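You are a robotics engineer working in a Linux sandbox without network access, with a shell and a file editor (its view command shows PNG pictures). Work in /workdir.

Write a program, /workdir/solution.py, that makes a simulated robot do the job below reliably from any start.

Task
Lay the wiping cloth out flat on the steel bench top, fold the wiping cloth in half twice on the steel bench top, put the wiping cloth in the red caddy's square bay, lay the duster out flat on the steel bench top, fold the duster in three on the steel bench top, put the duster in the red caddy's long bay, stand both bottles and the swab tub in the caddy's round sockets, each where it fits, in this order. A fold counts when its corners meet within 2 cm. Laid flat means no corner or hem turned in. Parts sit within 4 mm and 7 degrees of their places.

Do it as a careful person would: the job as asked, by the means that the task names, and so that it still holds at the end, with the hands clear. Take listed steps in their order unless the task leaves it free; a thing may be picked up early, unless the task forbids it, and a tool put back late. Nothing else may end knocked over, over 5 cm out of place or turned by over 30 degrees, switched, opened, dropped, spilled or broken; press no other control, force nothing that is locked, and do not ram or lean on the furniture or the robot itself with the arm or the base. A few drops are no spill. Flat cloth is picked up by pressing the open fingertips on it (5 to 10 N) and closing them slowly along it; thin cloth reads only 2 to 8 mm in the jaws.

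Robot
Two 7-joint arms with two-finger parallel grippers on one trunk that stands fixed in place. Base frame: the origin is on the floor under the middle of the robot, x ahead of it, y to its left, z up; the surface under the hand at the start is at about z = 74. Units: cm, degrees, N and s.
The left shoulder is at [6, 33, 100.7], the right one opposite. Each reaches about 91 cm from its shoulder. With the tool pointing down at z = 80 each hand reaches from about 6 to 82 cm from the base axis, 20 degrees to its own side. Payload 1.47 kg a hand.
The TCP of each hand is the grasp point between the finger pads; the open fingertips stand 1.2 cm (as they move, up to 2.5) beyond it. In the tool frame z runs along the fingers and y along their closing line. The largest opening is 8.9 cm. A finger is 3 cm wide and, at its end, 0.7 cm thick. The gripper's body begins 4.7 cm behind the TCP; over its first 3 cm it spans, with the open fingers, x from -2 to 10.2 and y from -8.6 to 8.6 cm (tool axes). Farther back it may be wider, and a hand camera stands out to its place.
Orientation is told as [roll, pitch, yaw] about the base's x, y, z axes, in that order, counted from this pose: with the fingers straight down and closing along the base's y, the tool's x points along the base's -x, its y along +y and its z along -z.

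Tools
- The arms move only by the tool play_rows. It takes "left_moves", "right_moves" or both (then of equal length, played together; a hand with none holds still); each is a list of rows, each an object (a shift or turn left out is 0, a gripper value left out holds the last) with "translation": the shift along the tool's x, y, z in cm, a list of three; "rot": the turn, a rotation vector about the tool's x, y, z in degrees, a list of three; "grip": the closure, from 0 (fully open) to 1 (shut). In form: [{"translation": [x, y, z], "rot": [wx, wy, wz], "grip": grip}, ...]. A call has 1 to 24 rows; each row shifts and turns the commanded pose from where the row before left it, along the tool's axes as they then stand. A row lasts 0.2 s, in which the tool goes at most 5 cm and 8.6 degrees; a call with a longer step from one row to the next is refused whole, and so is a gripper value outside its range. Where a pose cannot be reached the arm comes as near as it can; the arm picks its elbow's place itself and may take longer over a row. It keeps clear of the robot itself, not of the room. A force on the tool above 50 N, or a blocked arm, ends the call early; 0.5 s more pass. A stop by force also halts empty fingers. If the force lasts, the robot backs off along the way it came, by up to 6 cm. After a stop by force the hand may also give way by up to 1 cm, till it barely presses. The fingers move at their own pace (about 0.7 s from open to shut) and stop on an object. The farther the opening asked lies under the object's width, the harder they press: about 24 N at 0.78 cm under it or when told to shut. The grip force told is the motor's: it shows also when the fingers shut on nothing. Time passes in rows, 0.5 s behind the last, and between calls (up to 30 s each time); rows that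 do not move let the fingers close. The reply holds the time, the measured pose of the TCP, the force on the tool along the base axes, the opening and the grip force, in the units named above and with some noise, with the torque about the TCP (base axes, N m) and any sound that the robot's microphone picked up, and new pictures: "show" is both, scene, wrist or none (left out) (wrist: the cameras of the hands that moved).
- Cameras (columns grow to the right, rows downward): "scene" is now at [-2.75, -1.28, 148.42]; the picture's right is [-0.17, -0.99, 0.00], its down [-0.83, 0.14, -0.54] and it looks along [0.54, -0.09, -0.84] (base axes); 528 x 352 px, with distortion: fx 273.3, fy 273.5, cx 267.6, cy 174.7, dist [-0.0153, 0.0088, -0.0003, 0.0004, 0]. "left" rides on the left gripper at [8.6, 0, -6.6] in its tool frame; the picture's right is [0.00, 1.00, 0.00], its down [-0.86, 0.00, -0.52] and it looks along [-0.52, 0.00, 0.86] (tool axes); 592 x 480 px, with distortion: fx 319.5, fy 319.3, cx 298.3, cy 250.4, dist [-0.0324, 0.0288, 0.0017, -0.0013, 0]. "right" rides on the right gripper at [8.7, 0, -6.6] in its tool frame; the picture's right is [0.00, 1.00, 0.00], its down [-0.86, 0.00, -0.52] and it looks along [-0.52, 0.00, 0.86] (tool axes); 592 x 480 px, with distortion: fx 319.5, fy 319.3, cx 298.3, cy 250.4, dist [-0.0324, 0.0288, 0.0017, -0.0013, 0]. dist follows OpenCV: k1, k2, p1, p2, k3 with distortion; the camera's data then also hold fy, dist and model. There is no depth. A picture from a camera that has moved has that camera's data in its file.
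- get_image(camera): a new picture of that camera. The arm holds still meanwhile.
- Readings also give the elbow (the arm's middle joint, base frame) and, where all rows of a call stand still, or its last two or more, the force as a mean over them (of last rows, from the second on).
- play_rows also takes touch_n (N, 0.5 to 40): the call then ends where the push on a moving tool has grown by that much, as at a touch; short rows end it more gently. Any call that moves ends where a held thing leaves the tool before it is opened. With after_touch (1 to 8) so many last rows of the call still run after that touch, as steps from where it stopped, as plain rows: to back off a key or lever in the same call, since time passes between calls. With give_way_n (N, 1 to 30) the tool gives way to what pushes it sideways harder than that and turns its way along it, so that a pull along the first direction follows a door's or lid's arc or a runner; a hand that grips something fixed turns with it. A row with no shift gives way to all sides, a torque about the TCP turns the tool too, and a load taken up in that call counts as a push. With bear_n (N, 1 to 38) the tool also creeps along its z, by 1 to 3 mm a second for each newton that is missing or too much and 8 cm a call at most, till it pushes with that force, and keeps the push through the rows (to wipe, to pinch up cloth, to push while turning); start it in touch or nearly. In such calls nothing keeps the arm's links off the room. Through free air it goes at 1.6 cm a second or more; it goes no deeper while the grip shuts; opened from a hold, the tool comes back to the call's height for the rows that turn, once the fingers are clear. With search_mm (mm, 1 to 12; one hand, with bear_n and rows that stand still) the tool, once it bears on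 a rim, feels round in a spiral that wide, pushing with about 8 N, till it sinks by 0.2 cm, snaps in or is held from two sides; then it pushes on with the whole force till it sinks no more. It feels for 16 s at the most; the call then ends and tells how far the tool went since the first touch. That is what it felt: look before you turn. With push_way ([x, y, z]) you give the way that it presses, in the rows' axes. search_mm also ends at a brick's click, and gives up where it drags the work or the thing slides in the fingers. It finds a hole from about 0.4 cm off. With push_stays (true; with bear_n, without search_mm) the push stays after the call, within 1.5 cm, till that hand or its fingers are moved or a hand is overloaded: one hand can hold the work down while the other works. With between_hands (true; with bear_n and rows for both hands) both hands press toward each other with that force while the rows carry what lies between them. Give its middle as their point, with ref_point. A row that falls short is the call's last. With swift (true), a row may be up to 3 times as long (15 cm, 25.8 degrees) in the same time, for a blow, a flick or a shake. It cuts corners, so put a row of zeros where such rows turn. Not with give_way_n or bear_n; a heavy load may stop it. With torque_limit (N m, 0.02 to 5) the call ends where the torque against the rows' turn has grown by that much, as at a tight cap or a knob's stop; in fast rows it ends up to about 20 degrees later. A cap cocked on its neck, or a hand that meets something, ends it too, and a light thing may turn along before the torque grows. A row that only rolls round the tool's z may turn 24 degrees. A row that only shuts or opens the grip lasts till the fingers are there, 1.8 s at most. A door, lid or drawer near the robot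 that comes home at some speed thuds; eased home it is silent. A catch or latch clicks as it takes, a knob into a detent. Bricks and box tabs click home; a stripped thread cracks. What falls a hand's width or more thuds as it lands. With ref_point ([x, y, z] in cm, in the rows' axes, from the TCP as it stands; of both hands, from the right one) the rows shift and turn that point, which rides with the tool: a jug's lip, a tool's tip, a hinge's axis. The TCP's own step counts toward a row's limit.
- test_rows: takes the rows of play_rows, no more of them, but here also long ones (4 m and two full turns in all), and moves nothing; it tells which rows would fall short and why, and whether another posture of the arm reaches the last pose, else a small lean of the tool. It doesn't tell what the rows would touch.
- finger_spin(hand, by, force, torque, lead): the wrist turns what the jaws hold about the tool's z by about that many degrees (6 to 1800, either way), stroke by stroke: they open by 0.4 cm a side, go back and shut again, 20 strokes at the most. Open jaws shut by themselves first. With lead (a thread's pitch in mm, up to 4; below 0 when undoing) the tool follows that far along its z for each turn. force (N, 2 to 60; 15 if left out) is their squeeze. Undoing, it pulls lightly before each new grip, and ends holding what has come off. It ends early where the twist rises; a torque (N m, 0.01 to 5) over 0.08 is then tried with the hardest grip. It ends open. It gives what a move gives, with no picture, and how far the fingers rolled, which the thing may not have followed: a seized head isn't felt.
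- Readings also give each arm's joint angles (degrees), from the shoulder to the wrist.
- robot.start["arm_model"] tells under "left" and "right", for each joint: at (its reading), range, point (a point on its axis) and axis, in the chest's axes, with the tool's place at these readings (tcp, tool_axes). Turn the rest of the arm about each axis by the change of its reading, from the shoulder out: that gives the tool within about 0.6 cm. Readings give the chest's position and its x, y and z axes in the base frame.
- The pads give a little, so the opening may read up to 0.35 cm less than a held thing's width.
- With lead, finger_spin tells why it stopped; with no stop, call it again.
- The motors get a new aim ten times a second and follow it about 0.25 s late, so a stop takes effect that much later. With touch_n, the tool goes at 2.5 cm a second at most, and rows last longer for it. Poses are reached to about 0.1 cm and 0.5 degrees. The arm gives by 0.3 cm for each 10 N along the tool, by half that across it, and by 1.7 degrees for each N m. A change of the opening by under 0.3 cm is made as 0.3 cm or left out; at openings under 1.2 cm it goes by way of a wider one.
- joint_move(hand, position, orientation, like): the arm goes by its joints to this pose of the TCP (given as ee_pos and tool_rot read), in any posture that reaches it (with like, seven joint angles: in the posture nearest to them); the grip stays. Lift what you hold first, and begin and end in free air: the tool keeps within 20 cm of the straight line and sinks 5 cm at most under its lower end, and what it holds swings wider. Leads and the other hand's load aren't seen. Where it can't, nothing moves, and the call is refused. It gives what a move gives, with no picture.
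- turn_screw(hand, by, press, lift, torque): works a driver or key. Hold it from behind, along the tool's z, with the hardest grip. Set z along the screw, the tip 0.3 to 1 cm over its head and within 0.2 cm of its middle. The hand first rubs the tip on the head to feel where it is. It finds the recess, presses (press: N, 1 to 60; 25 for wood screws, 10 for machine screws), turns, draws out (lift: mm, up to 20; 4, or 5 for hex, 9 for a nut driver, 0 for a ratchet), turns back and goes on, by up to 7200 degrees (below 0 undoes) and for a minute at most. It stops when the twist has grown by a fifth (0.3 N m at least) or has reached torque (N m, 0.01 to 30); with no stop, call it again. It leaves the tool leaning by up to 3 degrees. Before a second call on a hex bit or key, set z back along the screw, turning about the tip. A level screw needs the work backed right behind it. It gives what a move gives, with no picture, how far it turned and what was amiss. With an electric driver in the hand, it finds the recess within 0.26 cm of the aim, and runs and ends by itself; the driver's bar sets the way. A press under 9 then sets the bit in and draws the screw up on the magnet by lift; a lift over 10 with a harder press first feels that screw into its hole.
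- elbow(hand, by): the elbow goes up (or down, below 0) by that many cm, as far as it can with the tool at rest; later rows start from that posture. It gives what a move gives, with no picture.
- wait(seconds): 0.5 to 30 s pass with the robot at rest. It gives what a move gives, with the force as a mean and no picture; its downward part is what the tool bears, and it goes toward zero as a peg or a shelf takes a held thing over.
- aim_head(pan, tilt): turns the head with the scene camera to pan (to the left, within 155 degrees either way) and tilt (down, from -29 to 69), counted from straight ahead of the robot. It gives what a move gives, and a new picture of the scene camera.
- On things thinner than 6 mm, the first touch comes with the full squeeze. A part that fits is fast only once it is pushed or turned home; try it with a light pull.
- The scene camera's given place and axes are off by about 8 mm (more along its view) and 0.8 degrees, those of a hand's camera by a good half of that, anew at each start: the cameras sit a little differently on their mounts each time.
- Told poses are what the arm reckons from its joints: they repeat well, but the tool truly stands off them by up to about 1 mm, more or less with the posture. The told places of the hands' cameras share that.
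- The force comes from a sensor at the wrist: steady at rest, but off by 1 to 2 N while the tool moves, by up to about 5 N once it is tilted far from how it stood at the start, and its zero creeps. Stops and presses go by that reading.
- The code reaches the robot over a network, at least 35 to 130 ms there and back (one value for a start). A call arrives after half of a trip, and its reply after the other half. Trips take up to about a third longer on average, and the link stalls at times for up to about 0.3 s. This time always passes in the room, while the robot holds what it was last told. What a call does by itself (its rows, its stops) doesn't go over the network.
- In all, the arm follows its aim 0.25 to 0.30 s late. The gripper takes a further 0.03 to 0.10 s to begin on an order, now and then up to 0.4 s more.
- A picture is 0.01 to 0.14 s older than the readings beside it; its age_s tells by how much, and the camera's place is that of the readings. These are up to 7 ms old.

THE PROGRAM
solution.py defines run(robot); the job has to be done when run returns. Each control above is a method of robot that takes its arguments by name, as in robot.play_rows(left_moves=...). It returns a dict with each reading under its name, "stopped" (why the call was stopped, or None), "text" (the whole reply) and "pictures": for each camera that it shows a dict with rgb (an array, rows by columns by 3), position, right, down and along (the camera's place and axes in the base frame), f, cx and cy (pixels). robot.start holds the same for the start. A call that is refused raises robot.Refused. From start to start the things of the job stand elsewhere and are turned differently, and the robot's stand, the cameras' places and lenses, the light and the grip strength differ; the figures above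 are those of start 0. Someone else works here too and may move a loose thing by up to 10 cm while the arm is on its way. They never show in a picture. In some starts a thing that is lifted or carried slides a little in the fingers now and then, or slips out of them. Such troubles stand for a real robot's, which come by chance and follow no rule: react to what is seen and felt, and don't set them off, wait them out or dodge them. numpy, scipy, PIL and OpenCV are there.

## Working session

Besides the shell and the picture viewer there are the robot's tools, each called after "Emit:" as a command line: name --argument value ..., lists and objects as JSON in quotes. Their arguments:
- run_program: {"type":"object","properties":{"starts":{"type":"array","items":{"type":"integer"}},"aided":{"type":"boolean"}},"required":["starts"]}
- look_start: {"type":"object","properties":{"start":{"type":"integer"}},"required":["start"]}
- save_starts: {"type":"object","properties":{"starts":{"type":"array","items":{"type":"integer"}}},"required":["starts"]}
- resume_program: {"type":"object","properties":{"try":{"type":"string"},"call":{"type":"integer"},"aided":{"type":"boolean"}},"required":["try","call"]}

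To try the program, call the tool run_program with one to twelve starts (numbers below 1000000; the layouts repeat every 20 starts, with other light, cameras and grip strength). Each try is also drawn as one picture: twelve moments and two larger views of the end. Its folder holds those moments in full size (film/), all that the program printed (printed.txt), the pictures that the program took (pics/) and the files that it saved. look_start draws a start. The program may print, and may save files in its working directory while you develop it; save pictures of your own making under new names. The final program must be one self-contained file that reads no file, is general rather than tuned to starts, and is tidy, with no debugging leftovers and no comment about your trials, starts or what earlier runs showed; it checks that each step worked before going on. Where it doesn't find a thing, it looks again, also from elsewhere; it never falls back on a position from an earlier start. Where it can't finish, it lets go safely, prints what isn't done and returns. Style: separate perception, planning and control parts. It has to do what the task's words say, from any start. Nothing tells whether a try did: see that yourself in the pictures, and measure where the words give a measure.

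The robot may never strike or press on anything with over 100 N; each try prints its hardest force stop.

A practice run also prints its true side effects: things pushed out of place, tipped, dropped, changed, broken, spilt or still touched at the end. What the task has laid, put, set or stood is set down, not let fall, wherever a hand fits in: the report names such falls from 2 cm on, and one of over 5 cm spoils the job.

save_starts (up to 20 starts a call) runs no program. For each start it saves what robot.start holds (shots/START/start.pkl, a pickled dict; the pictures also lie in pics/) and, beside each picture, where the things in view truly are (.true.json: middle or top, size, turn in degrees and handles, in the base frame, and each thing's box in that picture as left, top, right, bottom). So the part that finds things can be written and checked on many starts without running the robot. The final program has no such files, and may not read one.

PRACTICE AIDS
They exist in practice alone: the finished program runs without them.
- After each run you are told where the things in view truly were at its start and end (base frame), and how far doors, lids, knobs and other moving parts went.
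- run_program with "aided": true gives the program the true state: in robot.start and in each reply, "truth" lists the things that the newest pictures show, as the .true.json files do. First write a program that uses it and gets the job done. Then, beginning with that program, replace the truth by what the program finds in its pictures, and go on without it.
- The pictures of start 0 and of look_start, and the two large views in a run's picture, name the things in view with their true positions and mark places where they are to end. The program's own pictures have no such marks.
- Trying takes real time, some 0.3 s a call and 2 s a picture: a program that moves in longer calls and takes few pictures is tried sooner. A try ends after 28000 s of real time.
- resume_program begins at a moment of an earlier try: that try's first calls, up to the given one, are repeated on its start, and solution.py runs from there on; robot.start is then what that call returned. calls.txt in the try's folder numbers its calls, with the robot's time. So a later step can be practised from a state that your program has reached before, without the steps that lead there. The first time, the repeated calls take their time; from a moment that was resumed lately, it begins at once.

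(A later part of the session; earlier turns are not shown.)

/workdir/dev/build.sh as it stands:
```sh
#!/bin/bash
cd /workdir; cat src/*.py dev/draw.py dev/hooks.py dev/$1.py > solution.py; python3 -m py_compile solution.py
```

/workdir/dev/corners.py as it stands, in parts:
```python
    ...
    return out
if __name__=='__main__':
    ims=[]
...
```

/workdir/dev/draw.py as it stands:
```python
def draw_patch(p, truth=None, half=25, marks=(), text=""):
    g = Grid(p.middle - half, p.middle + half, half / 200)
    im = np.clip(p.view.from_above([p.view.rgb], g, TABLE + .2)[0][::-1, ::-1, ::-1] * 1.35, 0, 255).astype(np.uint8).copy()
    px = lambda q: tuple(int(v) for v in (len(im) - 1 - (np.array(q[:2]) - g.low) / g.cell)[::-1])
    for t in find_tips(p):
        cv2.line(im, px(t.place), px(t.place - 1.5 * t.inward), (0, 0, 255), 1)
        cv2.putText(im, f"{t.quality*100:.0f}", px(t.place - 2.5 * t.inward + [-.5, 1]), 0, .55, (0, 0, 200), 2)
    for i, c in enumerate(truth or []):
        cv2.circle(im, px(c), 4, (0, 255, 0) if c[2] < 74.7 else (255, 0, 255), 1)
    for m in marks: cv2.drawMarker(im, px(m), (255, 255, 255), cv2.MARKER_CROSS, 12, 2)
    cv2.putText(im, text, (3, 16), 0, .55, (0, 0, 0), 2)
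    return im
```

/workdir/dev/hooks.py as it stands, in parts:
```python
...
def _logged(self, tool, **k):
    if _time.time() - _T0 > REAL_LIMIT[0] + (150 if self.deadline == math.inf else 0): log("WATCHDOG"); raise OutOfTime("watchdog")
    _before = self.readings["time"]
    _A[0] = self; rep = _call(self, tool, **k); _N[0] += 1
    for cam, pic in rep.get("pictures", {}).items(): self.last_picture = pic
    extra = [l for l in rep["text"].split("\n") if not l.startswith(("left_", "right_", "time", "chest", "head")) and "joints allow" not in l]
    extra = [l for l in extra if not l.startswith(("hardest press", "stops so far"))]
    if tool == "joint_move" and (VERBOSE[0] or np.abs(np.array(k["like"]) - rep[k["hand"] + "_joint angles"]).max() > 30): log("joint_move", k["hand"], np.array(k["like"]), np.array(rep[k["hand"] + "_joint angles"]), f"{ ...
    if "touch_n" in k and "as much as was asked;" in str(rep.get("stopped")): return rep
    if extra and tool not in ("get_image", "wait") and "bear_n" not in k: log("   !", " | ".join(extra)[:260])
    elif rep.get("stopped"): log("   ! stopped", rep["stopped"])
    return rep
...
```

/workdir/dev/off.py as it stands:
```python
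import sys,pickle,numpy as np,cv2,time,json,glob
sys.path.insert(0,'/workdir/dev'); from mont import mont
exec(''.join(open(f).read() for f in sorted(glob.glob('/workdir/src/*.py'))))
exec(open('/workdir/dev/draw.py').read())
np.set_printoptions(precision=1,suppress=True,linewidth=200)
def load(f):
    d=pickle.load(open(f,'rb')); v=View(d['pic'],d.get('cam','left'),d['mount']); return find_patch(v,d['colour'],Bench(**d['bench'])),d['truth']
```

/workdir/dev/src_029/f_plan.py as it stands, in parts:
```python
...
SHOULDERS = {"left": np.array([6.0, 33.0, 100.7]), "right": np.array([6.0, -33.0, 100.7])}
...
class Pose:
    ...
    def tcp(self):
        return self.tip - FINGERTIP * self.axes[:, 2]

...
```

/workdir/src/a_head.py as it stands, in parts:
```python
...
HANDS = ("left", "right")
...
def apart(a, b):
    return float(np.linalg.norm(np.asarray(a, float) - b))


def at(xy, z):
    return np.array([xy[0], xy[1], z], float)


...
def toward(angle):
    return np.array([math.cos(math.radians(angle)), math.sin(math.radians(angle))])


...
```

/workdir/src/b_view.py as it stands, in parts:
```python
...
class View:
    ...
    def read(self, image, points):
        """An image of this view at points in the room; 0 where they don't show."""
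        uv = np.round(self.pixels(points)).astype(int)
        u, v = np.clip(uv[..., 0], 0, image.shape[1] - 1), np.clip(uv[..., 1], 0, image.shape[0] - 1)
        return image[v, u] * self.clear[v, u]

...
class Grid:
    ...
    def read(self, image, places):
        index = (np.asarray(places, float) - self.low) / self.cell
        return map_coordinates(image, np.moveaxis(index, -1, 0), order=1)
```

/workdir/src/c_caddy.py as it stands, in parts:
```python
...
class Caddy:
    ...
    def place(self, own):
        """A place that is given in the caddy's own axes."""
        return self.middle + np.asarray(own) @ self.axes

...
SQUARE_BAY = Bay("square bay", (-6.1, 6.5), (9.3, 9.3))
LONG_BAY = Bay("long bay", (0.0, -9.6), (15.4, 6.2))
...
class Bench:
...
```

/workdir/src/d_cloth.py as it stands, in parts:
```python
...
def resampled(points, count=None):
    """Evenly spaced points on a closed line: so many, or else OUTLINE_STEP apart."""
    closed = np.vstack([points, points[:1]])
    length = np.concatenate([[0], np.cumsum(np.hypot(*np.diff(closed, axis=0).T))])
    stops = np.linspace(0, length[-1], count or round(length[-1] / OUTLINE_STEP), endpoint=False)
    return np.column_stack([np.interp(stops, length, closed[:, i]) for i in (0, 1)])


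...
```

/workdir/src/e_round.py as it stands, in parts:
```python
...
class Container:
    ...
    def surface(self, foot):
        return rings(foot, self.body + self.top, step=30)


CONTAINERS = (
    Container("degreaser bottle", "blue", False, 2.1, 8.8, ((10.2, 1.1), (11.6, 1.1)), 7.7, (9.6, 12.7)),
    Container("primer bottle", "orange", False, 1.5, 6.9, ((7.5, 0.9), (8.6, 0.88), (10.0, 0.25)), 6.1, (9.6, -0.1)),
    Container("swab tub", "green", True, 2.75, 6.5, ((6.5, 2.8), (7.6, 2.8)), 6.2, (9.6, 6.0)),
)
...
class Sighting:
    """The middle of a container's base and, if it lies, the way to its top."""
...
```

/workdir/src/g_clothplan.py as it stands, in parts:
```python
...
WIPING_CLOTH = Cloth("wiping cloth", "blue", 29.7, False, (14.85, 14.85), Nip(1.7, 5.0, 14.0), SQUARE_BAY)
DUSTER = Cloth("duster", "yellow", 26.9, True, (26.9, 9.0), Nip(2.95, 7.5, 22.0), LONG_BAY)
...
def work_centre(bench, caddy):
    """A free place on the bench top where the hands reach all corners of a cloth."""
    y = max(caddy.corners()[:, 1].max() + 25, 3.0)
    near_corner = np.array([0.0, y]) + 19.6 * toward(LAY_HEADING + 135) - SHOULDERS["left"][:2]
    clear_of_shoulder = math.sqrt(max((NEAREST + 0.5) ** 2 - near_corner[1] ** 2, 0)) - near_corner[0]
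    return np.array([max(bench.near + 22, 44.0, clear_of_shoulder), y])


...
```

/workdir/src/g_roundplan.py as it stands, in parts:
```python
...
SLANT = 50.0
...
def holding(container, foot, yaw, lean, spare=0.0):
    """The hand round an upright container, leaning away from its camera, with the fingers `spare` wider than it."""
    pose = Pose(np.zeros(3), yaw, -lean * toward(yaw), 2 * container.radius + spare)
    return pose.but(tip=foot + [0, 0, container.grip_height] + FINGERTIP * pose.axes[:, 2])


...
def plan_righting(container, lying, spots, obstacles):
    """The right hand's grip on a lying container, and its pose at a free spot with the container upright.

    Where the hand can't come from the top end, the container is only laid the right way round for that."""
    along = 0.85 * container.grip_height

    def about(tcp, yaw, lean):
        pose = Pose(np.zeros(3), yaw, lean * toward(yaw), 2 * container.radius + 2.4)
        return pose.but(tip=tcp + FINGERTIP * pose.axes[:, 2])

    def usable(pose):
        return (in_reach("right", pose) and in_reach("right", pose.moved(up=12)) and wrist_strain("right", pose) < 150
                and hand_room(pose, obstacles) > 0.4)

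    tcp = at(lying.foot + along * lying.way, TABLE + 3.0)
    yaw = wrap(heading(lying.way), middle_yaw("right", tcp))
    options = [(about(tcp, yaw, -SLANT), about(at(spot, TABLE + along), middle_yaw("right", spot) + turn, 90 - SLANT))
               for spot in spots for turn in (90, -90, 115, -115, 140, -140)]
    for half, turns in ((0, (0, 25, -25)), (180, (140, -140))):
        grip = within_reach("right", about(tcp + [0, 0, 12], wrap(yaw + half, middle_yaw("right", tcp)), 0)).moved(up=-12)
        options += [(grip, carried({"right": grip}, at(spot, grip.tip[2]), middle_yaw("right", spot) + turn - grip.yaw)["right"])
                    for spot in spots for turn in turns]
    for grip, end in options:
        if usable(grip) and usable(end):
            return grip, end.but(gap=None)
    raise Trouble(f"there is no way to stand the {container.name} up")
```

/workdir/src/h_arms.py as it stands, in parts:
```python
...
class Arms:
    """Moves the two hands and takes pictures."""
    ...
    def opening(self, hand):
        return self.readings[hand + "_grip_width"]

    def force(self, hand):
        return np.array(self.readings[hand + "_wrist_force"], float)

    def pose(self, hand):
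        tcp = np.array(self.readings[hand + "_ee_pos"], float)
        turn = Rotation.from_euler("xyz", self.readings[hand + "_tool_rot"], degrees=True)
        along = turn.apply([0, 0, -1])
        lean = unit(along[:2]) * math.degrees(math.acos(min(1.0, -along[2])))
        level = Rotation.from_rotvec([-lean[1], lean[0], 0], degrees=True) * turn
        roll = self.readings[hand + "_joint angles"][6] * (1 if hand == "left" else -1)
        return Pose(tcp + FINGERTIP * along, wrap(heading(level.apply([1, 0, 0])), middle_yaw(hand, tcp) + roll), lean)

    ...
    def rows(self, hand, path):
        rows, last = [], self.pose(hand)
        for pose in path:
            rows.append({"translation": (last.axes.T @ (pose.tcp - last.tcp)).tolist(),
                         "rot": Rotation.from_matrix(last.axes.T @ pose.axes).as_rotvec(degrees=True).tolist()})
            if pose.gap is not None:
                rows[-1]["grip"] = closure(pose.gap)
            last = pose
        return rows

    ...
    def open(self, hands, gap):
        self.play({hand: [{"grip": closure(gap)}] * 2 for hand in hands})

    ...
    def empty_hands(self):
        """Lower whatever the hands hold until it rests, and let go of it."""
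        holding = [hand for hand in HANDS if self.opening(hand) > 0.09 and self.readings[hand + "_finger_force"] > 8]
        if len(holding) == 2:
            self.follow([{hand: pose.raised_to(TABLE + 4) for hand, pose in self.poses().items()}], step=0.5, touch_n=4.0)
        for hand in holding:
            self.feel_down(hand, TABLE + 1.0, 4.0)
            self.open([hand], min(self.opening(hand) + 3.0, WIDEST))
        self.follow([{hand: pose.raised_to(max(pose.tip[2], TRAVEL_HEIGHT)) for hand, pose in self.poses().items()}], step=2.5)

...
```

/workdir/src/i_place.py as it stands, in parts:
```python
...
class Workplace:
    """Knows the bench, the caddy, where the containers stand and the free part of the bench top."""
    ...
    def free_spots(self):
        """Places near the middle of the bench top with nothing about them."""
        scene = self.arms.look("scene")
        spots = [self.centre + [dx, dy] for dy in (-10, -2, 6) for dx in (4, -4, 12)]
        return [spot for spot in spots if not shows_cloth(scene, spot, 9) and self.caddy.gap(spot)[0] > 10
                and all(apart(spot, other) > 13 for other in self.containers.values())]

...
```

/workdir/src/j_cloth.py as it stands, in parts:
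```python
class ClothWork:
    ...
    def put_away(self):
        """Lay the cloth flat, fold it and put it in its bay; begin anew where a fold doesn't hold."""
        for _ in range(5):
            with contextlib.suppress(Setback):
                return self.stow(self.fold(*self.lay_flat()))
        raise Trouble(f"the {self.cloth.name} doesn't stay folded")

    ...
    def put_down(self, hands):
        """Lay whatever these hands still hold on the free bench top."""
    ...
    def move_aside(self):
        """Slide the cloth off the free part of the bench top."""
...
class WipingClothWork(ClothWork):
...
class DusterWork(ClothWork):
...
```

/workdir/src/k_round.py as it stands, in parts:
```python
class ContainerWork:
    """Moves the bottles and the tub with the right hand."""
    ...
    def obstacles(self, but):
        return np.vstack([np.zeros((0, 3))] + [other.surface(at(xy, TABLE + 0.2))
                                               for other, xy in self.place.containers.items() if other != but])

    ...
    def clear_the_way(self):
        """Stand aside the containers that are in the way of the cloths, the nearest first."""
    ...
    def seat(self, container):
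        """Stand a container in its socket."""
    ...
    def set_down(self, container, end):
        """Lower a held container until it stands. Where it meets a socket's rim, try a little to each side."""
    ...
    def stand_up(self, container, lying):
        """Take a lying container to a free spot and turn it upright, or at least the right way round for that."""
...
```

```bash
cd /workdir && cat > dev/mock.py <<'E'
"""Kinematic mock: catches Python errors in control paths."""
exec(open('/workdir/dev/off.py').read())
class Robot:
    class Refused(Exception): pass
    def __init__(s):
        s.p={'left':np.array([45,10.5,101.]),'right':np.array([28.6,-50,108.])}; s.R={h:Rotation.from_euler('z',180,degrees=True).as_matrix()@np.diag([-1.,1,-1]) for h in HANDS}; s.w={h:8.9 for h in HANDS}; s.t=0; s.min=0.4; s.floor=74.2; s.start=s.rep(); s.n=0
    def rep(s,stopped=None):
        d=dict(time=s.t,stopped=stopped,text='',pictures={c:PIC for c in ('left','right','scene')})
        for h in HANDS:
            d[h+'_ee_pos']=s.p[h].tolist(); d[h+'_tool_rot']=Rotation.from_matrix(s.R[h]@np.diag([-1.,1,-1])).as_euler('xyz',degrees=True).tolist()
            d[h+'_grip_width']=s.w[h]; d[h+'_wrist_force']=[0,0,0]; d[h+'_finger_force']=0; d[h+'_joint angles']=[0]*7; d[h+'_elbow']=(SHOULDERS[h]+[0,0,30]).tolist()
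        return d
    def play_rows(s,left_moves=None,right_moves=None,**o):
        json.dumps([left_moves,right_moves,o])
        if left_moves and right_moves: assert len(left_moves)==len(right_moves)
        for h,m in (('left',left_moves),('right',right_moves)):
            if m: assert 1<=len(m)<=24,len(m)
            for r in m or []:
                tr,ro=np.array(r.get('translation',[0,0,0.])),np.array(r.get('rot',[0,0,0.])); assert np.linalg.norm(tr)<=5 and np.linalg.norm(ro)<=8.6,(tr,ro)
                s.p[h]=s.p[h]+s.R[h]@tr; s.R[h]=s.R[h]@Rotation.from_rotvec(ro,degrees=True).as_matrix()
                if 'grip' in r: s.w[h]=max(8.9*(1-r['grip']),s.min)
        s.t+=.5+.2*len(left_moves or right_moves); return s.rep()
    def joint_move(s,hand,position,orientation,like):
        json.dumps([position,orientation,like]); s.p[hand]=np.array(position); s.R[hand]=Rotation.from_euler('xyz',orientation,degrees=True).as_matrix()@np.diag([-1.,1,-1]); s.t+=2; return s.rep()
    def get_image(s,camera): return s.rep()
PIC=pickle.load(open('/workdir/runs/029_start26/dbg/c0056.pk','rb'))['pic']
def fake(middle,l,w,turn):
    p=FLAT; c=middle+np.array([[1,1],[-1,1],[-1,-1],[1,-1]])*[l/2,w/2]@np.array([toward(turn),toward(turn+90)])
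    ins=np.zeros(p.inside.shape,np.uint8); cv2.fillConvexPoly(ins,np.round((c-p.grid.low)/p.grid.cell)[:,::-1].astype(np.int32),1)
    return replace(p,outline=resampled(c),area=l*w,middle=np.array(middle,float),inside=cv2.distanceTransform(ins,cv2.DIST_L2,3)*p.grid.cell)
FLAT,_=load('/workdir/runs/029_start32/dbg/0204.pkl'); d=pickle.load(open('/workdir/runs/029_start32/dbg/0204.pkl','rb'))
lies_as_seen=lambda *a:True
caddy_has_moved=lambda *a:False
shows_cloth=lambda *a:False
def setup():
    r=Robot(); a=Arms(r); pl=Workplace(a); pl.bench=b=Bench(**d['bench']); pl.caddy=Caddy(np.array([(b.near+b.far)/2-15.5,(b.left+b.right)/2-34.5]),0.,np.array([15.8,16.2])); pl.centre=work_centre(b,pl.caddy); pl.look_at_caddy=lambda:None
    return r,a,pl
if __name__=='__main__':
    r,a,pl=setup(); c=pl.centre; print(c,pl.caddy.middle)
    L=lambda s,n:load(f'/workdir/runs/029_start{s}/dbg/{n:04d}.pkl')[0]
    def script(w,seq):
        it=iter(seq); w.see=lambda *k:next(it); return w
    w=script(WipingClothWork(a,pl,WIPING_CLOTH),[fake(pl.caddy.place((-6,12)),20,14,0),fake(c,29.7,29.7,20),fake(c,29.7,14.9,20),fake(c,14.9,14.9,20),fake(pl.caddy.place((-3,6.5)),14.9,14.9,0),fake(pl.caddy.place(SQUARE_BAY.middle),14.9,14.9,0)]); w.put_away(); print('blue',r.t)
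    w=script(DusterWork(a,pl,DUSTER),[L(32,98),L(32,124),L(32,145),L(26,269),L(26,269),L(26,269)]+[L(32,124)]*5+[fake(c,26.9,26.9,20),fake(c,26.9,9,20),fake(pl.caddy.place(LONG_BAY.middle),26.9,9,0)]); w.put_away(); print('duster',r.t)
    script(w,[L(32,98),fake(c+[0,45],12,12,0)]).move_aside()
    w.put_down(HANDS); a.empty_hands()
    cw=ContainerWork(a,pl); pl.containers={k:pl.caddy.middle+[28,16*i-10] for i,k in enumerate(CONTAINERS)}; pl.containers[CONTAINERS[2]]=c+[15,-10]
    find_standing=lambda v,k,b,near=None:Sighting(np.array(near[:2]) if near is not None else pl.caddy.middle+[28,0])
    cw.holds=lambda k:True; find_socket=lambda v,k,near,w:near
    cw.clear_the_way(); print(pl.containers.values())
    for k in CONTAINERS: cw.seat(k)
    print('seated',r.t)
    import collections; st=collections.Counter()
    for k in CONTAINERS:
      for dx,dy in ((26,0),(35,-8),(26,20),(44,5),(10,28)):
        for ang in range(0,360,30):
            ly=Sighting(pl.caddy.middle+[dx,dy]-5*toward(ang),toward(ang))
            try:
                g,e=plan_righting(k,ly,pl.free_spots(),np.vstack([cw.obstacles(k),pl.caddy.surface()])); kind='slant' if abs(apart(g.lean,0)-SLANT)<.01 else 'turn'
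                if kind=='turn':
                    way=toward(ang+e.yaw-g.yaw); g2,_=plan_righting(k,Sighting(e.tcp[:2]-way*.85*k.grip_height,way),pl.free_spots(),np.vstack([cw.obstacles(k),pl.caddy.surface()])); kind+='+slant' if abs(apart(g2.lean,0)-SLANT)<.01 else '+turn'
            except Trouble: kind='none'
            st[(dx,dy,kind)]+=1
    print(sorted(st.items())); cw.stand_up(k,ly); print(cw.set_down(k,holding(k,at(c,70),180,0)))
E
python3 dev/mock.py
```

```text
[47.7  3. ] [ 45.2 -41.1]
blue 123.49999999999996
duster 490.29999999999995
dict_values([array([ 73.2, -51.1]), array([ 73.2, -35.1]), array([ 71.2, -24.6])])
seated 608.4000000000004Traceback (most recent call last):
  File "/workdir/dev/mock.py", line 59, in <module>
    g,e=plan_righting(k,ly,pl.free_spots(),np.vstack([cw.obstacles(k),pl.caddy.surface()])); kind='slant' if abs(apart(g.lean,0)-SLANT)<.01 else 'turn'
        ~~~~~~~~~~~~~^^^^^^^^^^^^^^^^^^^^^^^^^^^^^^^^^^^^^^^^^^^^^^^^^^^^^^^^^^^^^^^^^^^^^^
  File "<string>", line 1196, in plan_righting
  File "<string>", line 1185, in usable
  File "<string>", line 1091, in hand_room
TypeError: unsupported operand type(s) for /: 'NoneType' and 'int'
```

```bash
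cd /workdir && sed -i 's/        if usable(grip) and usable(end):/        if usable(grip) and usable(end.but(gap=grip.gap)):/' src/g_roundplan.py && python3 dev/mock.py
```

```text
[47.7  3. ] [ 45.2 -41.1]
blue 123.49999999999996
duster 490.29999999999995
dict_values([array([ 73.2, -51.1]), array([ 73.2, -35.1]), array([ 71.2, -24.6])])
seated 608.4000000000004
[((10, 28, 'slant'), 21), ((10, 28, 'turn+slant'), 15), ((26, 0, 'slant'), 7), ((26, 0, 'turn+slant'), 29), ((26, 20, 'slant'), 12), ((26, 20, 'turn+slant'), 24), ((35, -8, 'slant'), 12), ((35, -8, 'turn+slant'), 24), ((44, 5, 'none'), 8), ((44, 5, 'slant'), 9), ((44, 5, 'turn+slant'), 19)]
True
```

```bash
cd /workdir && dev/build.sh n3
```

```text
(no output)
```

Emit:
run_program --starts '[40,41,42,43,44,45,46,47,48,49,50,51]' --aided true

```text
start 40: the program ran to its end; ended at 1192 s after 571 calls; force stops 0; side effects: none; picture: runs/030_start40/film.png
truly, at the start (base frame, cm): wiping cloth middle [32.4, 20.4, 75.8], its own corners [[28.6, 28.5, 74.2], [30.3, 18.9, 74.1], [39.1, 6.9, 74.1], [39.1, 27.9, 74.1]], 34% lying open; steel bench top top [56.0, -10.0, 74.0], turned -90.0 degrees; red caddy's square bay top [34.4, -37.9, 74.4], turned -90.0 degrees; duster middle [56.7, 19.1, 75.8], its own corners [[55.7, 29.6, 74.5], [56.5, 20.4, 74.1], [58.2, 7.1, 74.1], [54.9, 22.5, 77.9]], 24% lying open; red caddy's long bay top [40.5, -54.0, 74.4], turned -90.0 degrees; degreaser bottle middle [67.1, -54.5, 79.8], turned -174.0 degrees; swab tub middle [69.4, -25.1, 77.8], turned 173.0 degrees; primer bottle middle [79.9, -36.2, 79.0], turned -106.0 degrees; caddy middle [40.5, -44.5, 75.5], turned -90.0 degrees
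truly, at the end (base frame, cm): wiping cloth middle [34.6, -37.2, 75.5], its own corners [[41.7, -32.4, 74.8], [38.7, -32.1, 74.5], [37.7, -30.4, 74.5], [42.3, -31.6, 74.9]], 23% lying open; steel bench top top [56.0, -10.0, 74.0], turned -90.0 degrees; red caddy's square bay top [34.4, -37.9, 74.4], turned -90.0 degrees; duster middle [46.0, 1.1, 74.2], its own corners [[51.0, 18.8, 74.1], [62.7, -4.6, 75.3], [44.9, -14.8, 74.1], [32.5, 8.5, 74.1]], 89% lying open; red caddy's long bay top [40.5, -54.0, 74.4], turned -90.0 degrees; primer bottle middle [79.9, -36.2, 79.0], turned -106.0 degrees; caddy middle [40.5, -44.5, 75.5], turned -90.0 degrees

start 41: the program ran to its end; ended at 168 s after 87 calls; force stops 0; side effects: none; picture: runs/030_start41/film.png
truly, at the start (base frame, cm): wiping cloth middle [31.9, 41.5, 75.7], its own corners [[30.4, 50.2, 74.1], [28.0, 41.1, 74.1], [34.7, 30.1, 74.1], [44.9, 46.2, 74.1]], 35% lying open; steel bench top top [56.0, 10.0, 74.0], turned -90.0 degrees; red caddy's square bay top [34.4, -18.0, 74.4], turned -90.0 degrees; duster middle [57.6, 39.7, 76.0], its own corners [[57.4, 48.3, 74.3], [57.0, 40.3, 74.1], [58.4, 28.7, 74.1], [58.3, 43.8, 77.0]], 21% lying open; red caddy's long bay top [40.5, -34.1, 74.4], turned -90.0 degrees; degreaser bottle middle [64.6, -10.3, 79.8], turned -61.0 degrees; swab tub middle [71.3, -32.7, 77.8], turned 142.0 degrees; primer bottle middle [74.4, -11.6, 79.0], turned 49.0 degrees
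truly, at the end (base frame, cm): wiping cloth middle [46.7, 15.9, 74.2], its own corners [[27.3, 24.3, 74.1], [39.3, -2.8, 74.2], [64.3, 10.1, 74.1], [53.1, 32.2, 74.1]], 96% lying open; steel bench top top [56.0, 10.0, 74.0], turned -90.0 degrees; red caddy's square bay top [34.4, -18.0, 74.4], turned -90.0 degrees; duster middle [56.1, 61.5, 75.5], its own corners [[55.2, 70.9, 75.3], [55.5, 62.4, 74.1], [57.7, 50.5, 74.1], [56.7, 66.3, 75.1]], 22% lying open; red caddy's long bay top [40.5, -34.1, 74.4], turned -90.0 degrees; degreaser bottle middle [64.6, -10.3, 79.8], turned -61.0 degrees; primer bottle middle [74.4, -11.6, 79.0], turned 49.0 degrees; caddy middle [40.5, -24.5, 75.5], turned -90.0 degrees

start 42: the program ran to its end; ended at 535 s after 267 calls; force stops 0; side effects: none; picture: runs/030_start42/film.png
truly, at the start (base frame, cm): wiping cloth middle [30.7, 49.4, 75.6], its own corners [[30.5, 57.6, 74.1], [30.5, 49.4, 74.1], [34.3, 38.5, 74.1], [41.5, 54.3, 74.1]], 36% lying open; steel bench top top [56.0, 20.0, 74.0], turned -90.0 degrees; red caddy's square bay top [34.4, -7.9, 74.4], turned -90.0 degrees; duster middle [55.8, 49.6, 75.7], its own corners [[57.7, 58.6, 74.4], [56.5, 50.8, 74.1], [52.8, 38.2, 74.1], [56.4, 52.7, 79.0]], 23% lying open; red caddy's long bay top [40.5, -24.0, 74.4], turned -90.0 degrees; degreaser bottle middle [68.8, -0.8, 79.8], turned -53.0 degrees; swab tub middle [67.7, -21.6, 77.8], turned 80.0 degrees; primer bottle middle [53.3, -38.3, 79.0], turned -143.0 degrees
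truly, at the end (base frame, cm): wiping cloth middle [35.3, -7.8, 75.0], its own corners [[41.7, -0.1, 74.5], [42.5, -1.1, 74.6], [43.0, -1.6, 75.1], [41.7, -1.1, 74.9]], 26% lying open; steel bench top top [56.0, 20.0, 74.0], turned -90.0 degrees; red caddy's square bay top [34.4, -7.9, 74.4], turned -90.0 degrees; duster middle [52.1, 27.8, 74.3], its own corners [[34.5, 34.5, 74.4], [46.2, 10.6, 74.8], [69.9, 22.5, 74.1], [52.7, 39.7, 74.2]], 90% lying open; red caddy's long bay top [40.5, -24.0, 74.4], turned -90.0 degrees; degreaser bottle middle [68.8, -0.8, 79.8], turned -53.0 degrees; swab tub middle [67.7, -21.6, 77.8], turned 80.0 degrees; primer bottle middle [53.3, -38.3, 79.0], turned -143.0 degrees; caddy middle [40.5, -14.5, 75.5], turned -90.0 degrees

start 43: the program ran to its end; ended at 1202 s after 587 calls; force stops 0; side effects: none; picture: runs/030_start43/film.png
truly, at the start (base frame, cm): wiping cloth middle [32.1, 29.5, 75.6], its own corners [[29.8, 38.1, 74.1], [27.4, 27.8, 74.1], [32.5, 15.9, 74.1], [43.6, 35.8, 74.1]], 34% lying open; steel bench top top [56.0, 0.0, 74.0], turned -90.0 degrees; red caddy's square bay top [34.4, -28.0, 74.4], turned -90.0 degrees; duster middle [55.9, 25.1, 75.8], its own corners [[54.3, 34.2, 74.5], [55.4, 25.6, 74.1], [55.7, 14.0, 74.1], [56.5, 29.2, 77.5]], 21% lying open; red caddy's long bay top [40.5, -44.1, 74.4], turned -90.0 degrees; degreaser bottle middle [70.7, -11.7, 79.8], turned 52.0 degrees; swab tub middle [71.8, -37.6, 77.8], turned 20.0 degrees; primer bottle middle [70.4, -48.1, 79.0], turned -56.0 degrees; caddy middle [40.5, -34.5, 75.5], turned -90.0 degrees
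truly, at the end (base frame, cm): wiping cloth middle [43.4, 7.8, 74.2], its own corners [[51.6, 27.2, 74.2], [25.3, 15.1, 75.0], [35.5, -11.7, 74.1], [60.0, 0.7, 74.1]], 98% lying open; steel bench top top [56.0, 0.0, 74.0], turned -90.0 degrees; red caddy's square bay top [34.4, -28.0, 74.4], turned -90.0 degrees; duster middle [56.5, 52.1, 75.4], its own corners [[55.6, 62.0, 74.7], [55.7, 53.0, 74.1], [56.7, 40.9, 74.1], [56.7, 56.7, 75.2]], 22% lying open; red caddy's long bay top [40.5, -44.1, 74.4], turned -90.0 degrees; degreaser bottle middle [70.6, -18.1, 79.8], turned 47.0 degrees; swab tub middle [71.8, -37.6, 77.8], turned 20.0 degrees; caddy middle [40.5, -34.5, 75.5], turned -90.0 degrees

start 44: the program ran to its end; ended at 871 s after 421 calls; force stops 0; side effects: none; picture: runs/030_start44/film.png
truly, at the start (base frame, cm): wiping cloth middle [32.8, 21.4, 75.6], its own corners [[32.2, 30.1, 74.1], [29.7, 20.4, 74.1], [36.2, 10.8, 74.1], [44.6, 25.3, 74.1]], 34% lying open; steel bench top top [56.0, -5.0, 74.0], turned -90.0 degrees; red caddy's square bay top [34.4, -33.0, 74.4], turned -90.0 degrees; duster middle [58.5, 25.3, 76.0], its own corners [[56.0, 34.2, 74.4], [58.0, 25.7, 74.1], [63.1, 16.2, 74.1], [58.7, 27.8, 77.8]], 21% lying open; red caddy's long bay top [40.5, -49.1, 74.4], turned -90.0 degrees; degreaser bottle middle [65.6, -42.7, 79.8], turned 15.0 degrees; swab tub middle [69.0, -20.7, 77.8], turned 69.0 degrees; primer bottle middle [77.8, -24.5, 79.0], turned 47.0 degrees; caddy middle [40.5, -39.5, 75.5], turned -90.0 degrees
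truly, at the end (base frame, cm): wiping cloth middle [34.6, -32.8, 75.4], its own corners [[38.2, -25.2, 74.5], [39.9, -26.6, 75.7], [43.2, -27.2, 75.1], [41.9, -28.5, 74.9]], 26% lying open; steel bench top top [56.0, -5.0, 74.0], turned -90.0 degrees; red caddy's square bay top [34.4, -33.0, 74.4], turned -90.0 degrees; duster middle [43.1, 3.3, 74.3], its own corners [[60.4, -3.2, 74.1], [48.8, 18.6, 74.1], [25.8, 8.8, 74.3], [36.1, -13.2, 74.6]], 94% lying open; red caddy's long bay top [40.5, -49.1, 74.4], turned -90.0 degrees; degreaser bottle middle [65.6, -42.7, 79.8], turned 15.0 degrees; swab tub middle [69.0, -20.7, 77.8], turned 69.0 degrees; primer bottle middle [77.8, -24.5, 79.0], turned 47.0 degrees; caddy middle [40.5, -39.5, 75.5], turned -90.0 degrees

start 45: the program ran to its end; ended at 406 s after 202 calls; force stops 0; side effects: none; picture: runs/030_start45/film.png
truly, at the start (base frame, cm): wiping cloth middle [32.2, 36.7, 75.9], its own corners [[28.9, 45.6, 74.1], [26.5, 35.2, 74.1], [37.4, 26.6, 74.1], [45.3, 42.9, 74.1]], 34% lying open; steel bench top top [56.0, 10.0, 74.0], turned -90.0 degrees; red caddy's square bay top [34.4, -18.0, 74.4], turned -90.0 degrees; duster middle [58.1, 33.0, 76.0], its own corners [[59.1, 42.1, 74.4], [57.7, 34.2, 74.2], [53.5, 22.6, 74.1], [59.9, 36.1, 78.1]], 20% lying open; red caddy's long bay top [40.5, -34.1, 74.4], turned -90.0 degrees; degreaser bottle middle [63.7, 1.5, 79.8], turned -33.0 degrees; swab tub middle [64.1, -38.6, 77.8], turned 16.0 degrees; primer bottle middle [73.3, -14.2, 79.0], turned 170.0 degrees; caddy middle [40.5, -24.5, 75.5], turned -90.0 degrees
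truly, at the end (base frame, cm): wiping cloth middle [45.6, 17.5, 74.2], its own corners [[55.3, 35.8, 74.7], [61.1, 9.3, 74.1], [36.3, -0.5, 74.6], [27.5, 27.0, 75.0]], 97% lying open; red caddy's square bay top [34.0, -19.9, 74.4], turned -89.0 degrees; duster middle [57.1, 58.9, 75.3], its own corners [[58.2, 70.4, 74.7], [56.3, 61.9, 74.2], [53.9, 46.3, 74.1], [57.0, 61.7, 77.9]], 26% lying open

start 46: the program ran to its end; ended at 500 s after 250 calls; force stops 0; side effects: none; picture: runs/030_start46/film.png
truly, at the start (base frame, cm): wiping cloth middle [38.0, 18.5, 75.7], its own corners [[35.0, 26.6, 74.1], [35.2, 17.2, 74.1], [42.5, 8.4, 74.1], [50.5, 24.4, 74.1]], 34% lying open; steel bench top top [61.0, -5.0, 74.0], turned -90.0 degrees; red caddy's square bay top [39.4, -33.0, 74.4], turned -90.0 degrees; duster middle [61.1, 17.4, 75.9], its own corners [[65.5, 25.9, 74.5], [61.7, 17.6, 74.1], [58.6, 7.8, 74.1], [61.7, 20.0, 79.5]], 21% lying open; red caddy's long bay top [45.5, -49.1, 74.4], turned -90.0 degrees; degreaser bottle middle [72.3, -29.5, 79.8], turned 176.0 degrees; swab tub middle [69.2, -13.2, 77.8], turned 158.0 degrees; primer bottle middle [72.5, -40.7, 79.0], turned 174.0 degrees; caddy middle [45.5, -39.5, 75.5], turned -90.0 degrees
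truly, at the end (base frame, cm): wiping cloth middle [44.9, 0.8, 74.2], its own corners [[52.5, 20.1, 74.3], [26.7, 8.6, 75.0], [41.4, -10.5, 74.2], [63.3, -7.5, 74.1]], 92% lying open; steel bench top top [61.0, -5.0, 74.0], turned -90.0 degrees; red caddy's square bay top [39.4, -33.0, 74.4], turned -90.0 degrees; duster middle [61.4, 41.6, 75.2], its own corners [[65.2, 54.5, 74.9], [61.3, 45.1, 74.1], [58.8, 28.2, 74.1], [62.3, 42.3, 77.9]], 28% lying open; red caddy's long bay top [45.5, -49.1, 74.4], turned -90.0 degrees; degreaser bottle middle [72.3, -29.5, 79.8], turned 176.0 degrees; primer bottle middle [72.5, -40.7, 79.0], turned 174.0 degrees; caddy middle [45.5, -39.5, 75.5], turned -90.0 degrees

start 47: the program ran to its end; ended at 162 s after 87 calls; force stops 0; side effects: none; picture: runs/030_start47/film.png
truly, at the start (base frame, cm): wiping cloth middle [34.1, 28.5, 75.6], its own corners [[30.1, 36.5, 74.1], [30.6, 27.5, 74.1], [38.3, 17.5, 74.1], [44.2, 35.6, 74.1]], 37% lying open; steel bench top top [56.0, 0.0, 74.0], turned -90.0 degrees; red caddy's square bay top [34.4, -28.0, 74.4], turned -90.0 degrees; duster middle [61.0, 33.0, 75.9], its own corners [[59.3, 42.3, 74.4], [61.1, 33.0, 74.1], [60.6, 22.0, 74.1], [61.5, 35.7, 78.7]], 23% lying open; red caddy's long bay top [40.5, -44.1, 74.4], turned -90.0 degrees; degreaser bottle middle [66.4, -20.7, 79.8], turned 78.0 degrees; swab tub middle [63.3, -32.5, 77.8], turned -108.0 degrees; primer bottle middle [61.8, -48.9, 79.0], turned -147.0 degrees; caddy middle [40.5, -34.5, 75.5], turned -90.0 degrees
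truly, at the end (base frame, cm): wiping cloth middle [44.4, 5.8, 74.1], its own corners [[25.5, 15.1, 74.4], [35.7, -12.6, 74.1], [63.1, -2.8, 74.1], [51.5, 22.0, 74.1]], 98% lying open; steel bench top top [56.0, 0.0, 74.0], turned -90.0 degrees; red caddy's square bay top [34.4, -28.0, 74.4], turned -90.0 degrees; duster middle [59.2, 47.7, 75.3], its own corners [[54.8, 60.0, 74.9], [57.5, 49.8, 74.1], [63.7, 35.0, 74.1], [58.7, 48.8, 78.8]], 29% lying open; red caddy's long bay top [40.5, -44.1, 74.4], turned -90.0 degrees; degreaser bottle middle [66.4, -20.7, 79.8], turned 78.0 degrees; swab tub middle [63.3, -32.5, 77.8], turned -108.0 degrees; caddy middle [40.5, -34.5, 75.5], turned -90.0 degrees

start 48: the program ran to its end; ended at 166 s after 88 calls; force stops 0; side effects: none; picture: runs/030_start48/film.png
truly, at the start (base frame, cm): wiping cloth middle [31.7, 26.9, 75.9], its own corners [[30.5, 35.7, 74.1], [30.3, 26.2, 74.1], [34.8, 16.7, 74.1], [42.2, 31.1, 74.1]], 31% lying open; steel bench top top [56.0, 0.0, 74.0], turned -90.0 degrees; red caddy's square bay top [34.4, -28.0, 74.4], turned -90.0 degrees; duster middle [54.0, 24.2, 75.9], its own corners [[55.7, 33.5, 74.4], [53.5, 24.9, 74.2], [55.0, 13.9, 74.1], [54.6, 27.2, 78.1]], 22% lying open; red caddy's long bay top [40.5, -44.1, 74.4], turned -90.0 degrees; degreaser bottle middle [66.0, -45.6, 79.8], turned 165.0 degrees; swab tub middle [72.6, -22.2, 77.8], turned -99.0 degrees; primer bottle middle [81.6, -29.8, 79.0], turned -12.0 degrees; caddy middle [40.5, -34.5, 75.5], turned -90.0 degrees
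truly, at the end (base frame, cm): wiping cloth middle [45.3, 7.1, 74.1], its own corners [[26.5, 16.8, 74.2], [36.4, -10.9, 74.1], [62.7, -0.6, 74.1], [53.0, 22.0, 74.1]], 96% lying open; steel bench top top [56.0, 0.0, 74.0], turned -90.0 degrees; red caddy's square bay top [34.4, -28.0, 74.4], turned -90.0 degrees; duster middle [58.0, 46.7, 75.4], its own corners [[59.2, 59.4, 74.5], [56.3, 50.4, 74.2], [59.8, 33.8, 74.1], [57.4, 47.4, 78.9]], 28% lying open; red caddy's long bay top [40.5, -44.1, 74.4], turned -90.0 degrees; swab tub middle [72.6, -22.2, 77.8], turned -99.0 degrees; primer bottle middle [81.6, -29.8, 79.0], turned -12.0 degrees; caddy middle [40.5, -34.5, 75.5], turned -90.0 degrees

start 49: the program ran to its end; ended at 557 s after 274 calls; force stops 0; side effects: none; picture: runs/030_start49/film.png
truly, at the start (base frame, cm): wiping cloth middle [31.4, 39.3, 75.6], its own corners [[28.6, 47.0, 74.1], [26.2, 37.9, 74.1], [35.9, 27.2, 74.1], [42.2, 45.9, 74.1]], 36% lying open; steel bench top top [56.0, 10.0, 74.0], turned -90.0 degrees; red caddy's square bay top [34.4, -18.0, 74.4], turned -90.0 degrees; duster middle [57.5, 37.6, 75.7], its own corners [[63.0, 46.3, 74.4], [57.5, 37.3, 74.1], [54.8, 28.0, 74.1], [56.7, 38.4, 78.2]], 26% lying open; red caddy's long bay top [40.5, -34.1, 74.4], turned -90.0 degrees; degreaser bottle middle [56.0, 2.0, 79.8], turned -165.0 degrees; swab tub middle [69.8, -24.3, 77.8], turned -44.0 degrees; primer bottle middle [60.9, -35.8, 79.0], turned -36.0 degrees
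truly, at the end (base frame, cm): wiping cloth middle [44.7, 17.2, 74.3], its own corners [[52.1, 36.5, 74.1], [62.0, 10.0, 74.1], [37.4, -1.8, 75.1], [28.8, 22.9, 74.8]], 93% lying open; steel bench top top [56.0, 10.0, 74.0], turned -90.0 degrees; red caddy's square bay top [34.2, -19.0, 74.4], turned -89.0 degrees; duster middle [57.9, 55.9, 74.9], its own corners [[59.7, 69.9, 74.1], [56.8, 58.7, 74.2], [57.5, 41.3, 74.1], [44.8, 54.6, 74.1]], 44% lying open; red caddy's long bay top [40.5, -35.0, 74.4], turned -89.0 degrees; degreaser bottle middle [66.5, -12.8, 79.8], turned 178.0 degrees; swab tub middle [69.8, -24.3, 77.8], turned -44.0 degrees; caddy middle [40.3, -25.5, 75.5], turned -89.0 degrees

start 50: the program ran to its end; ended at 194 s after 100 calls; force stops 0; side effects: none; picture: runs/030_start50/film.png
truly, at the start (base frame, cm): wiping cloth middle [38.2, 34.0, 75.7], its own corners [[35.6, 41.6, 74.1], [36.0, 32.5, 74.1], [43.3, 24.0, 74.1], [48.6, 41.2, 74.1]], 31% lying open; steel bench top top [61.0, 5.0, 74.0], turned -90.0 degrees; red caddy's square bay top [39.4, -23.0, 74.4], turned -90.0 degrees; duster middle [64.8, 31.3, 75.8], its own corners [[62.9, 40.7, 74.5], [63.4, 32.0, 74.1], [67.8, 22.0, 74.1], [65.6, 35.3, 77.6]], 20% lying open; red caddy's long bay top [45.5, -39.1, 74.4], turned -90.0 degrees; degreaser bottle middle [56.2, 0.4, 79.8], turned 112.0 degrees; swab tub middle [71.8, -33.4, 77.8], turned 39.0 degrees; primer bottle middle [80.7, -31.4, 79.0], turned 163.0 degrees
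truly, at the end (base frame, cm): wiping cloth middle [49.1, 10.4, 74.1], its own corners [[30.0, 19.4, 74.2], [40.5, -7.9, 74.1], [68.2, 1.8, 74.3], [56.1, 26.2, 74.1]], 98% lying open; steel bench top top [61.0, 5.0, 74.0], turned -90.0 degrees; red caddy's square bay top [39.4, -23.0, 74.4], turned -90.0 degrees; duster middle [62.1, 55.9, 75.4], its own corners [[59.9, 65.9, 74.2], [60.5, 56.3, 74.1], [65.1, 46.3, 74.1], [62.4, 60.4, 75.5]], 21% lying open; red caddy's long bay top [45.5, -39.1, 74.4], turned -90.0 degrees; degreaser bottle middle [69.6, -18.8, 79.8], turned 92.0 degrees; swab tub middle [71.8, -33.4, 77.8], turned 39.0 degrees; primer bottle middle [80.7, -31.4, 79.0], turned 163.0 degrees; caddy middle [45.5, -29.5, 75.5], turned -90.0 degrees

start 51: the program ran to its end; ended at 1059 s after 452 calls; force stops 0; side effects: none; picture: runs/030_start51/film.png
truly, at the start (base frame, cm): wiping cloth middle [48.5, 33.8, 75.7], its own corners [[45.4, 42.0, 74.1], [44.1, 32.8, 74.1], [54.2, 22.0, 74.1], [56.5, 39.8, 74.1]], 35% lying open; steel bench top top [71.0, 5.0, 74.0], turned -90.0 degrees; red caddy's square bay top [49.4, -23.0, 74.4], turned -90.0 degrees; duster middle [71.7, 37.2, 75.9], its own corners [[73.0, 46.9, 74.4], [71.3, 38.0, 74.1], [70.6, 25.0, 74.5], [71.2, 42.0, 77.3]], 23% lying open; red caddy's long bay top [55.5, -39.1, 74.4], turned -90.0 degrees; degreaser bottle middle [68.2, -0.8, 79.8], turned -162.0 degrees; swab tub middle [76.8, -26.6, 77.8], turned -95.0 degrees; primer bottle middle [84.9, -23.4, 79.0], turned 175.0 degrees
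truly, at the end (base frame, cm): wiping cloth middle [57.0, 12.0, 74.2], its own corners [[66.8, 30.5, 74.1], [42.1, 19.7, 74.1], [47.9, -6.6, 74.1], [75.1, 3.0, 74.8]], 98% lying open; steel bench top top [71.0, 5.0, 74.0], turned -90.0 degrees; red caddy's square bay top [49.3, -23.5, 74.4], turned -90.0 degrees; duster middle [71.7, 55.1, 75.2], its own corners [[73.1, 66.0, 74.3], [71.3, 56.1, 74.1], [69.6, 40.6, 74.7], [71.1, 60.7, 75.4]], 33% lying open; red caddy's long bay top [55.5, -39.5, 74.4], turned -90.0 degrees; swab tub middle [76.8, -26.6, 77.8], turned -95.0 degrees; primer bottle middle [84.9, -23.4, 79.0], turned 175.0 degrees; caddy middle [55.5, -30.0, 75.5], turned -90.0 degrees
```

```bash
cd /workdir; for s in 40 41 42 43 44 45 46 47 48 49 50 51; do echo "== $s $(grep -E 'Error' runs/030_start$s/log.txt | tail -1 | cut -c1-150) $(cat runs/030_start$s/printed.txt | head -2 | cut -c1-100)"; done; tail -22 runs/030_start41/log.txt | cut -c1-200
```

```text
== 40 TypeError: can't multiply sequence by non-int of type 'numpy.bool' 
== 41 TypeError: can't multiply sequence by non-int of type 'numpy.bool' 
== 42 TypeError: can't multiply sequence by non-int of type 'numpy.bool' 
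== 43 TypeError: can't multiply sequence by non-int of type 'numpy.bool' 
== 44 TypeError: can't multiply sequence by non-int of type 'numpy.bool' 
== 45 TypeError: can't multiply sequence by non-int of type 'numpy.bool' 
== 46 TypeError: can't multiply sequence by non-int of type 'numpy.bool' 
== 47 TypeError: can't multiply sequence by non-int of type 'numpy.bool' 
== 48 TypeError: can't multiply sequence by non-int of type 'numpy.bool' 
== 49 TypeError: can't multiply sequence by non-int of type 'numpy.bool' 
== 50 TypeError: can't multiply sequence by non-int of type 'numpy.bool' 
== 51 TypeError: can't multiply sequence by non-int of type 'numpy.bool' 
  File "solution.py", line 2027, in attempt
    return action()
  File "solution.py", line 1563, in put_away
    return self.stow(self.fold(*self.lay_flat()))
                                ~~~~~~~~~~~~~^^
  File "solution.py", line 2099, in g
    r = f(self, *a, **k); report(self, r, *a, **k); return r
  File "solution.py", line 1673, in lay_flat
    self.open_further(patch, quad, off < 5 or self.cloth.limp and patch.area > 0.42 * self.cloth.side ** 2)
    ~~~~~~~~~~~~~~~~~^^^^^^^^^^^^^^^^^^^^^^^^^^^^^^^^^^^^^^^^^^^^^^^^^^^^^^^^^^^^^^^^^^^^^^^^^^^^^^^^^^^^^^
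  File "solution.py", line 1693, in open_further
    return self.spread(plan) if self.approach(plan.grips, patch) else None
           ~~~~~~~~~~~^^^^^^
  File "solution.py", line 2104, in g
    log(">", name, *(report(self, *a, **k) if report else ())); return f(self, *a, **k)
                     ~~~~~~^^^^^^^^^^^^^^^
  File "solution.py", line 2143, in <lambda>
    _before(ClothWork, "spread", lambda s, plan: (plan.nip.inset, "flip" * plan.flip))
                                                                  ~~~~~~~^~~~~~~~~~~
TypeError: can't multiply sequence by non-int of type 'numpy.bool'

[87] t=168 r=359 END
```

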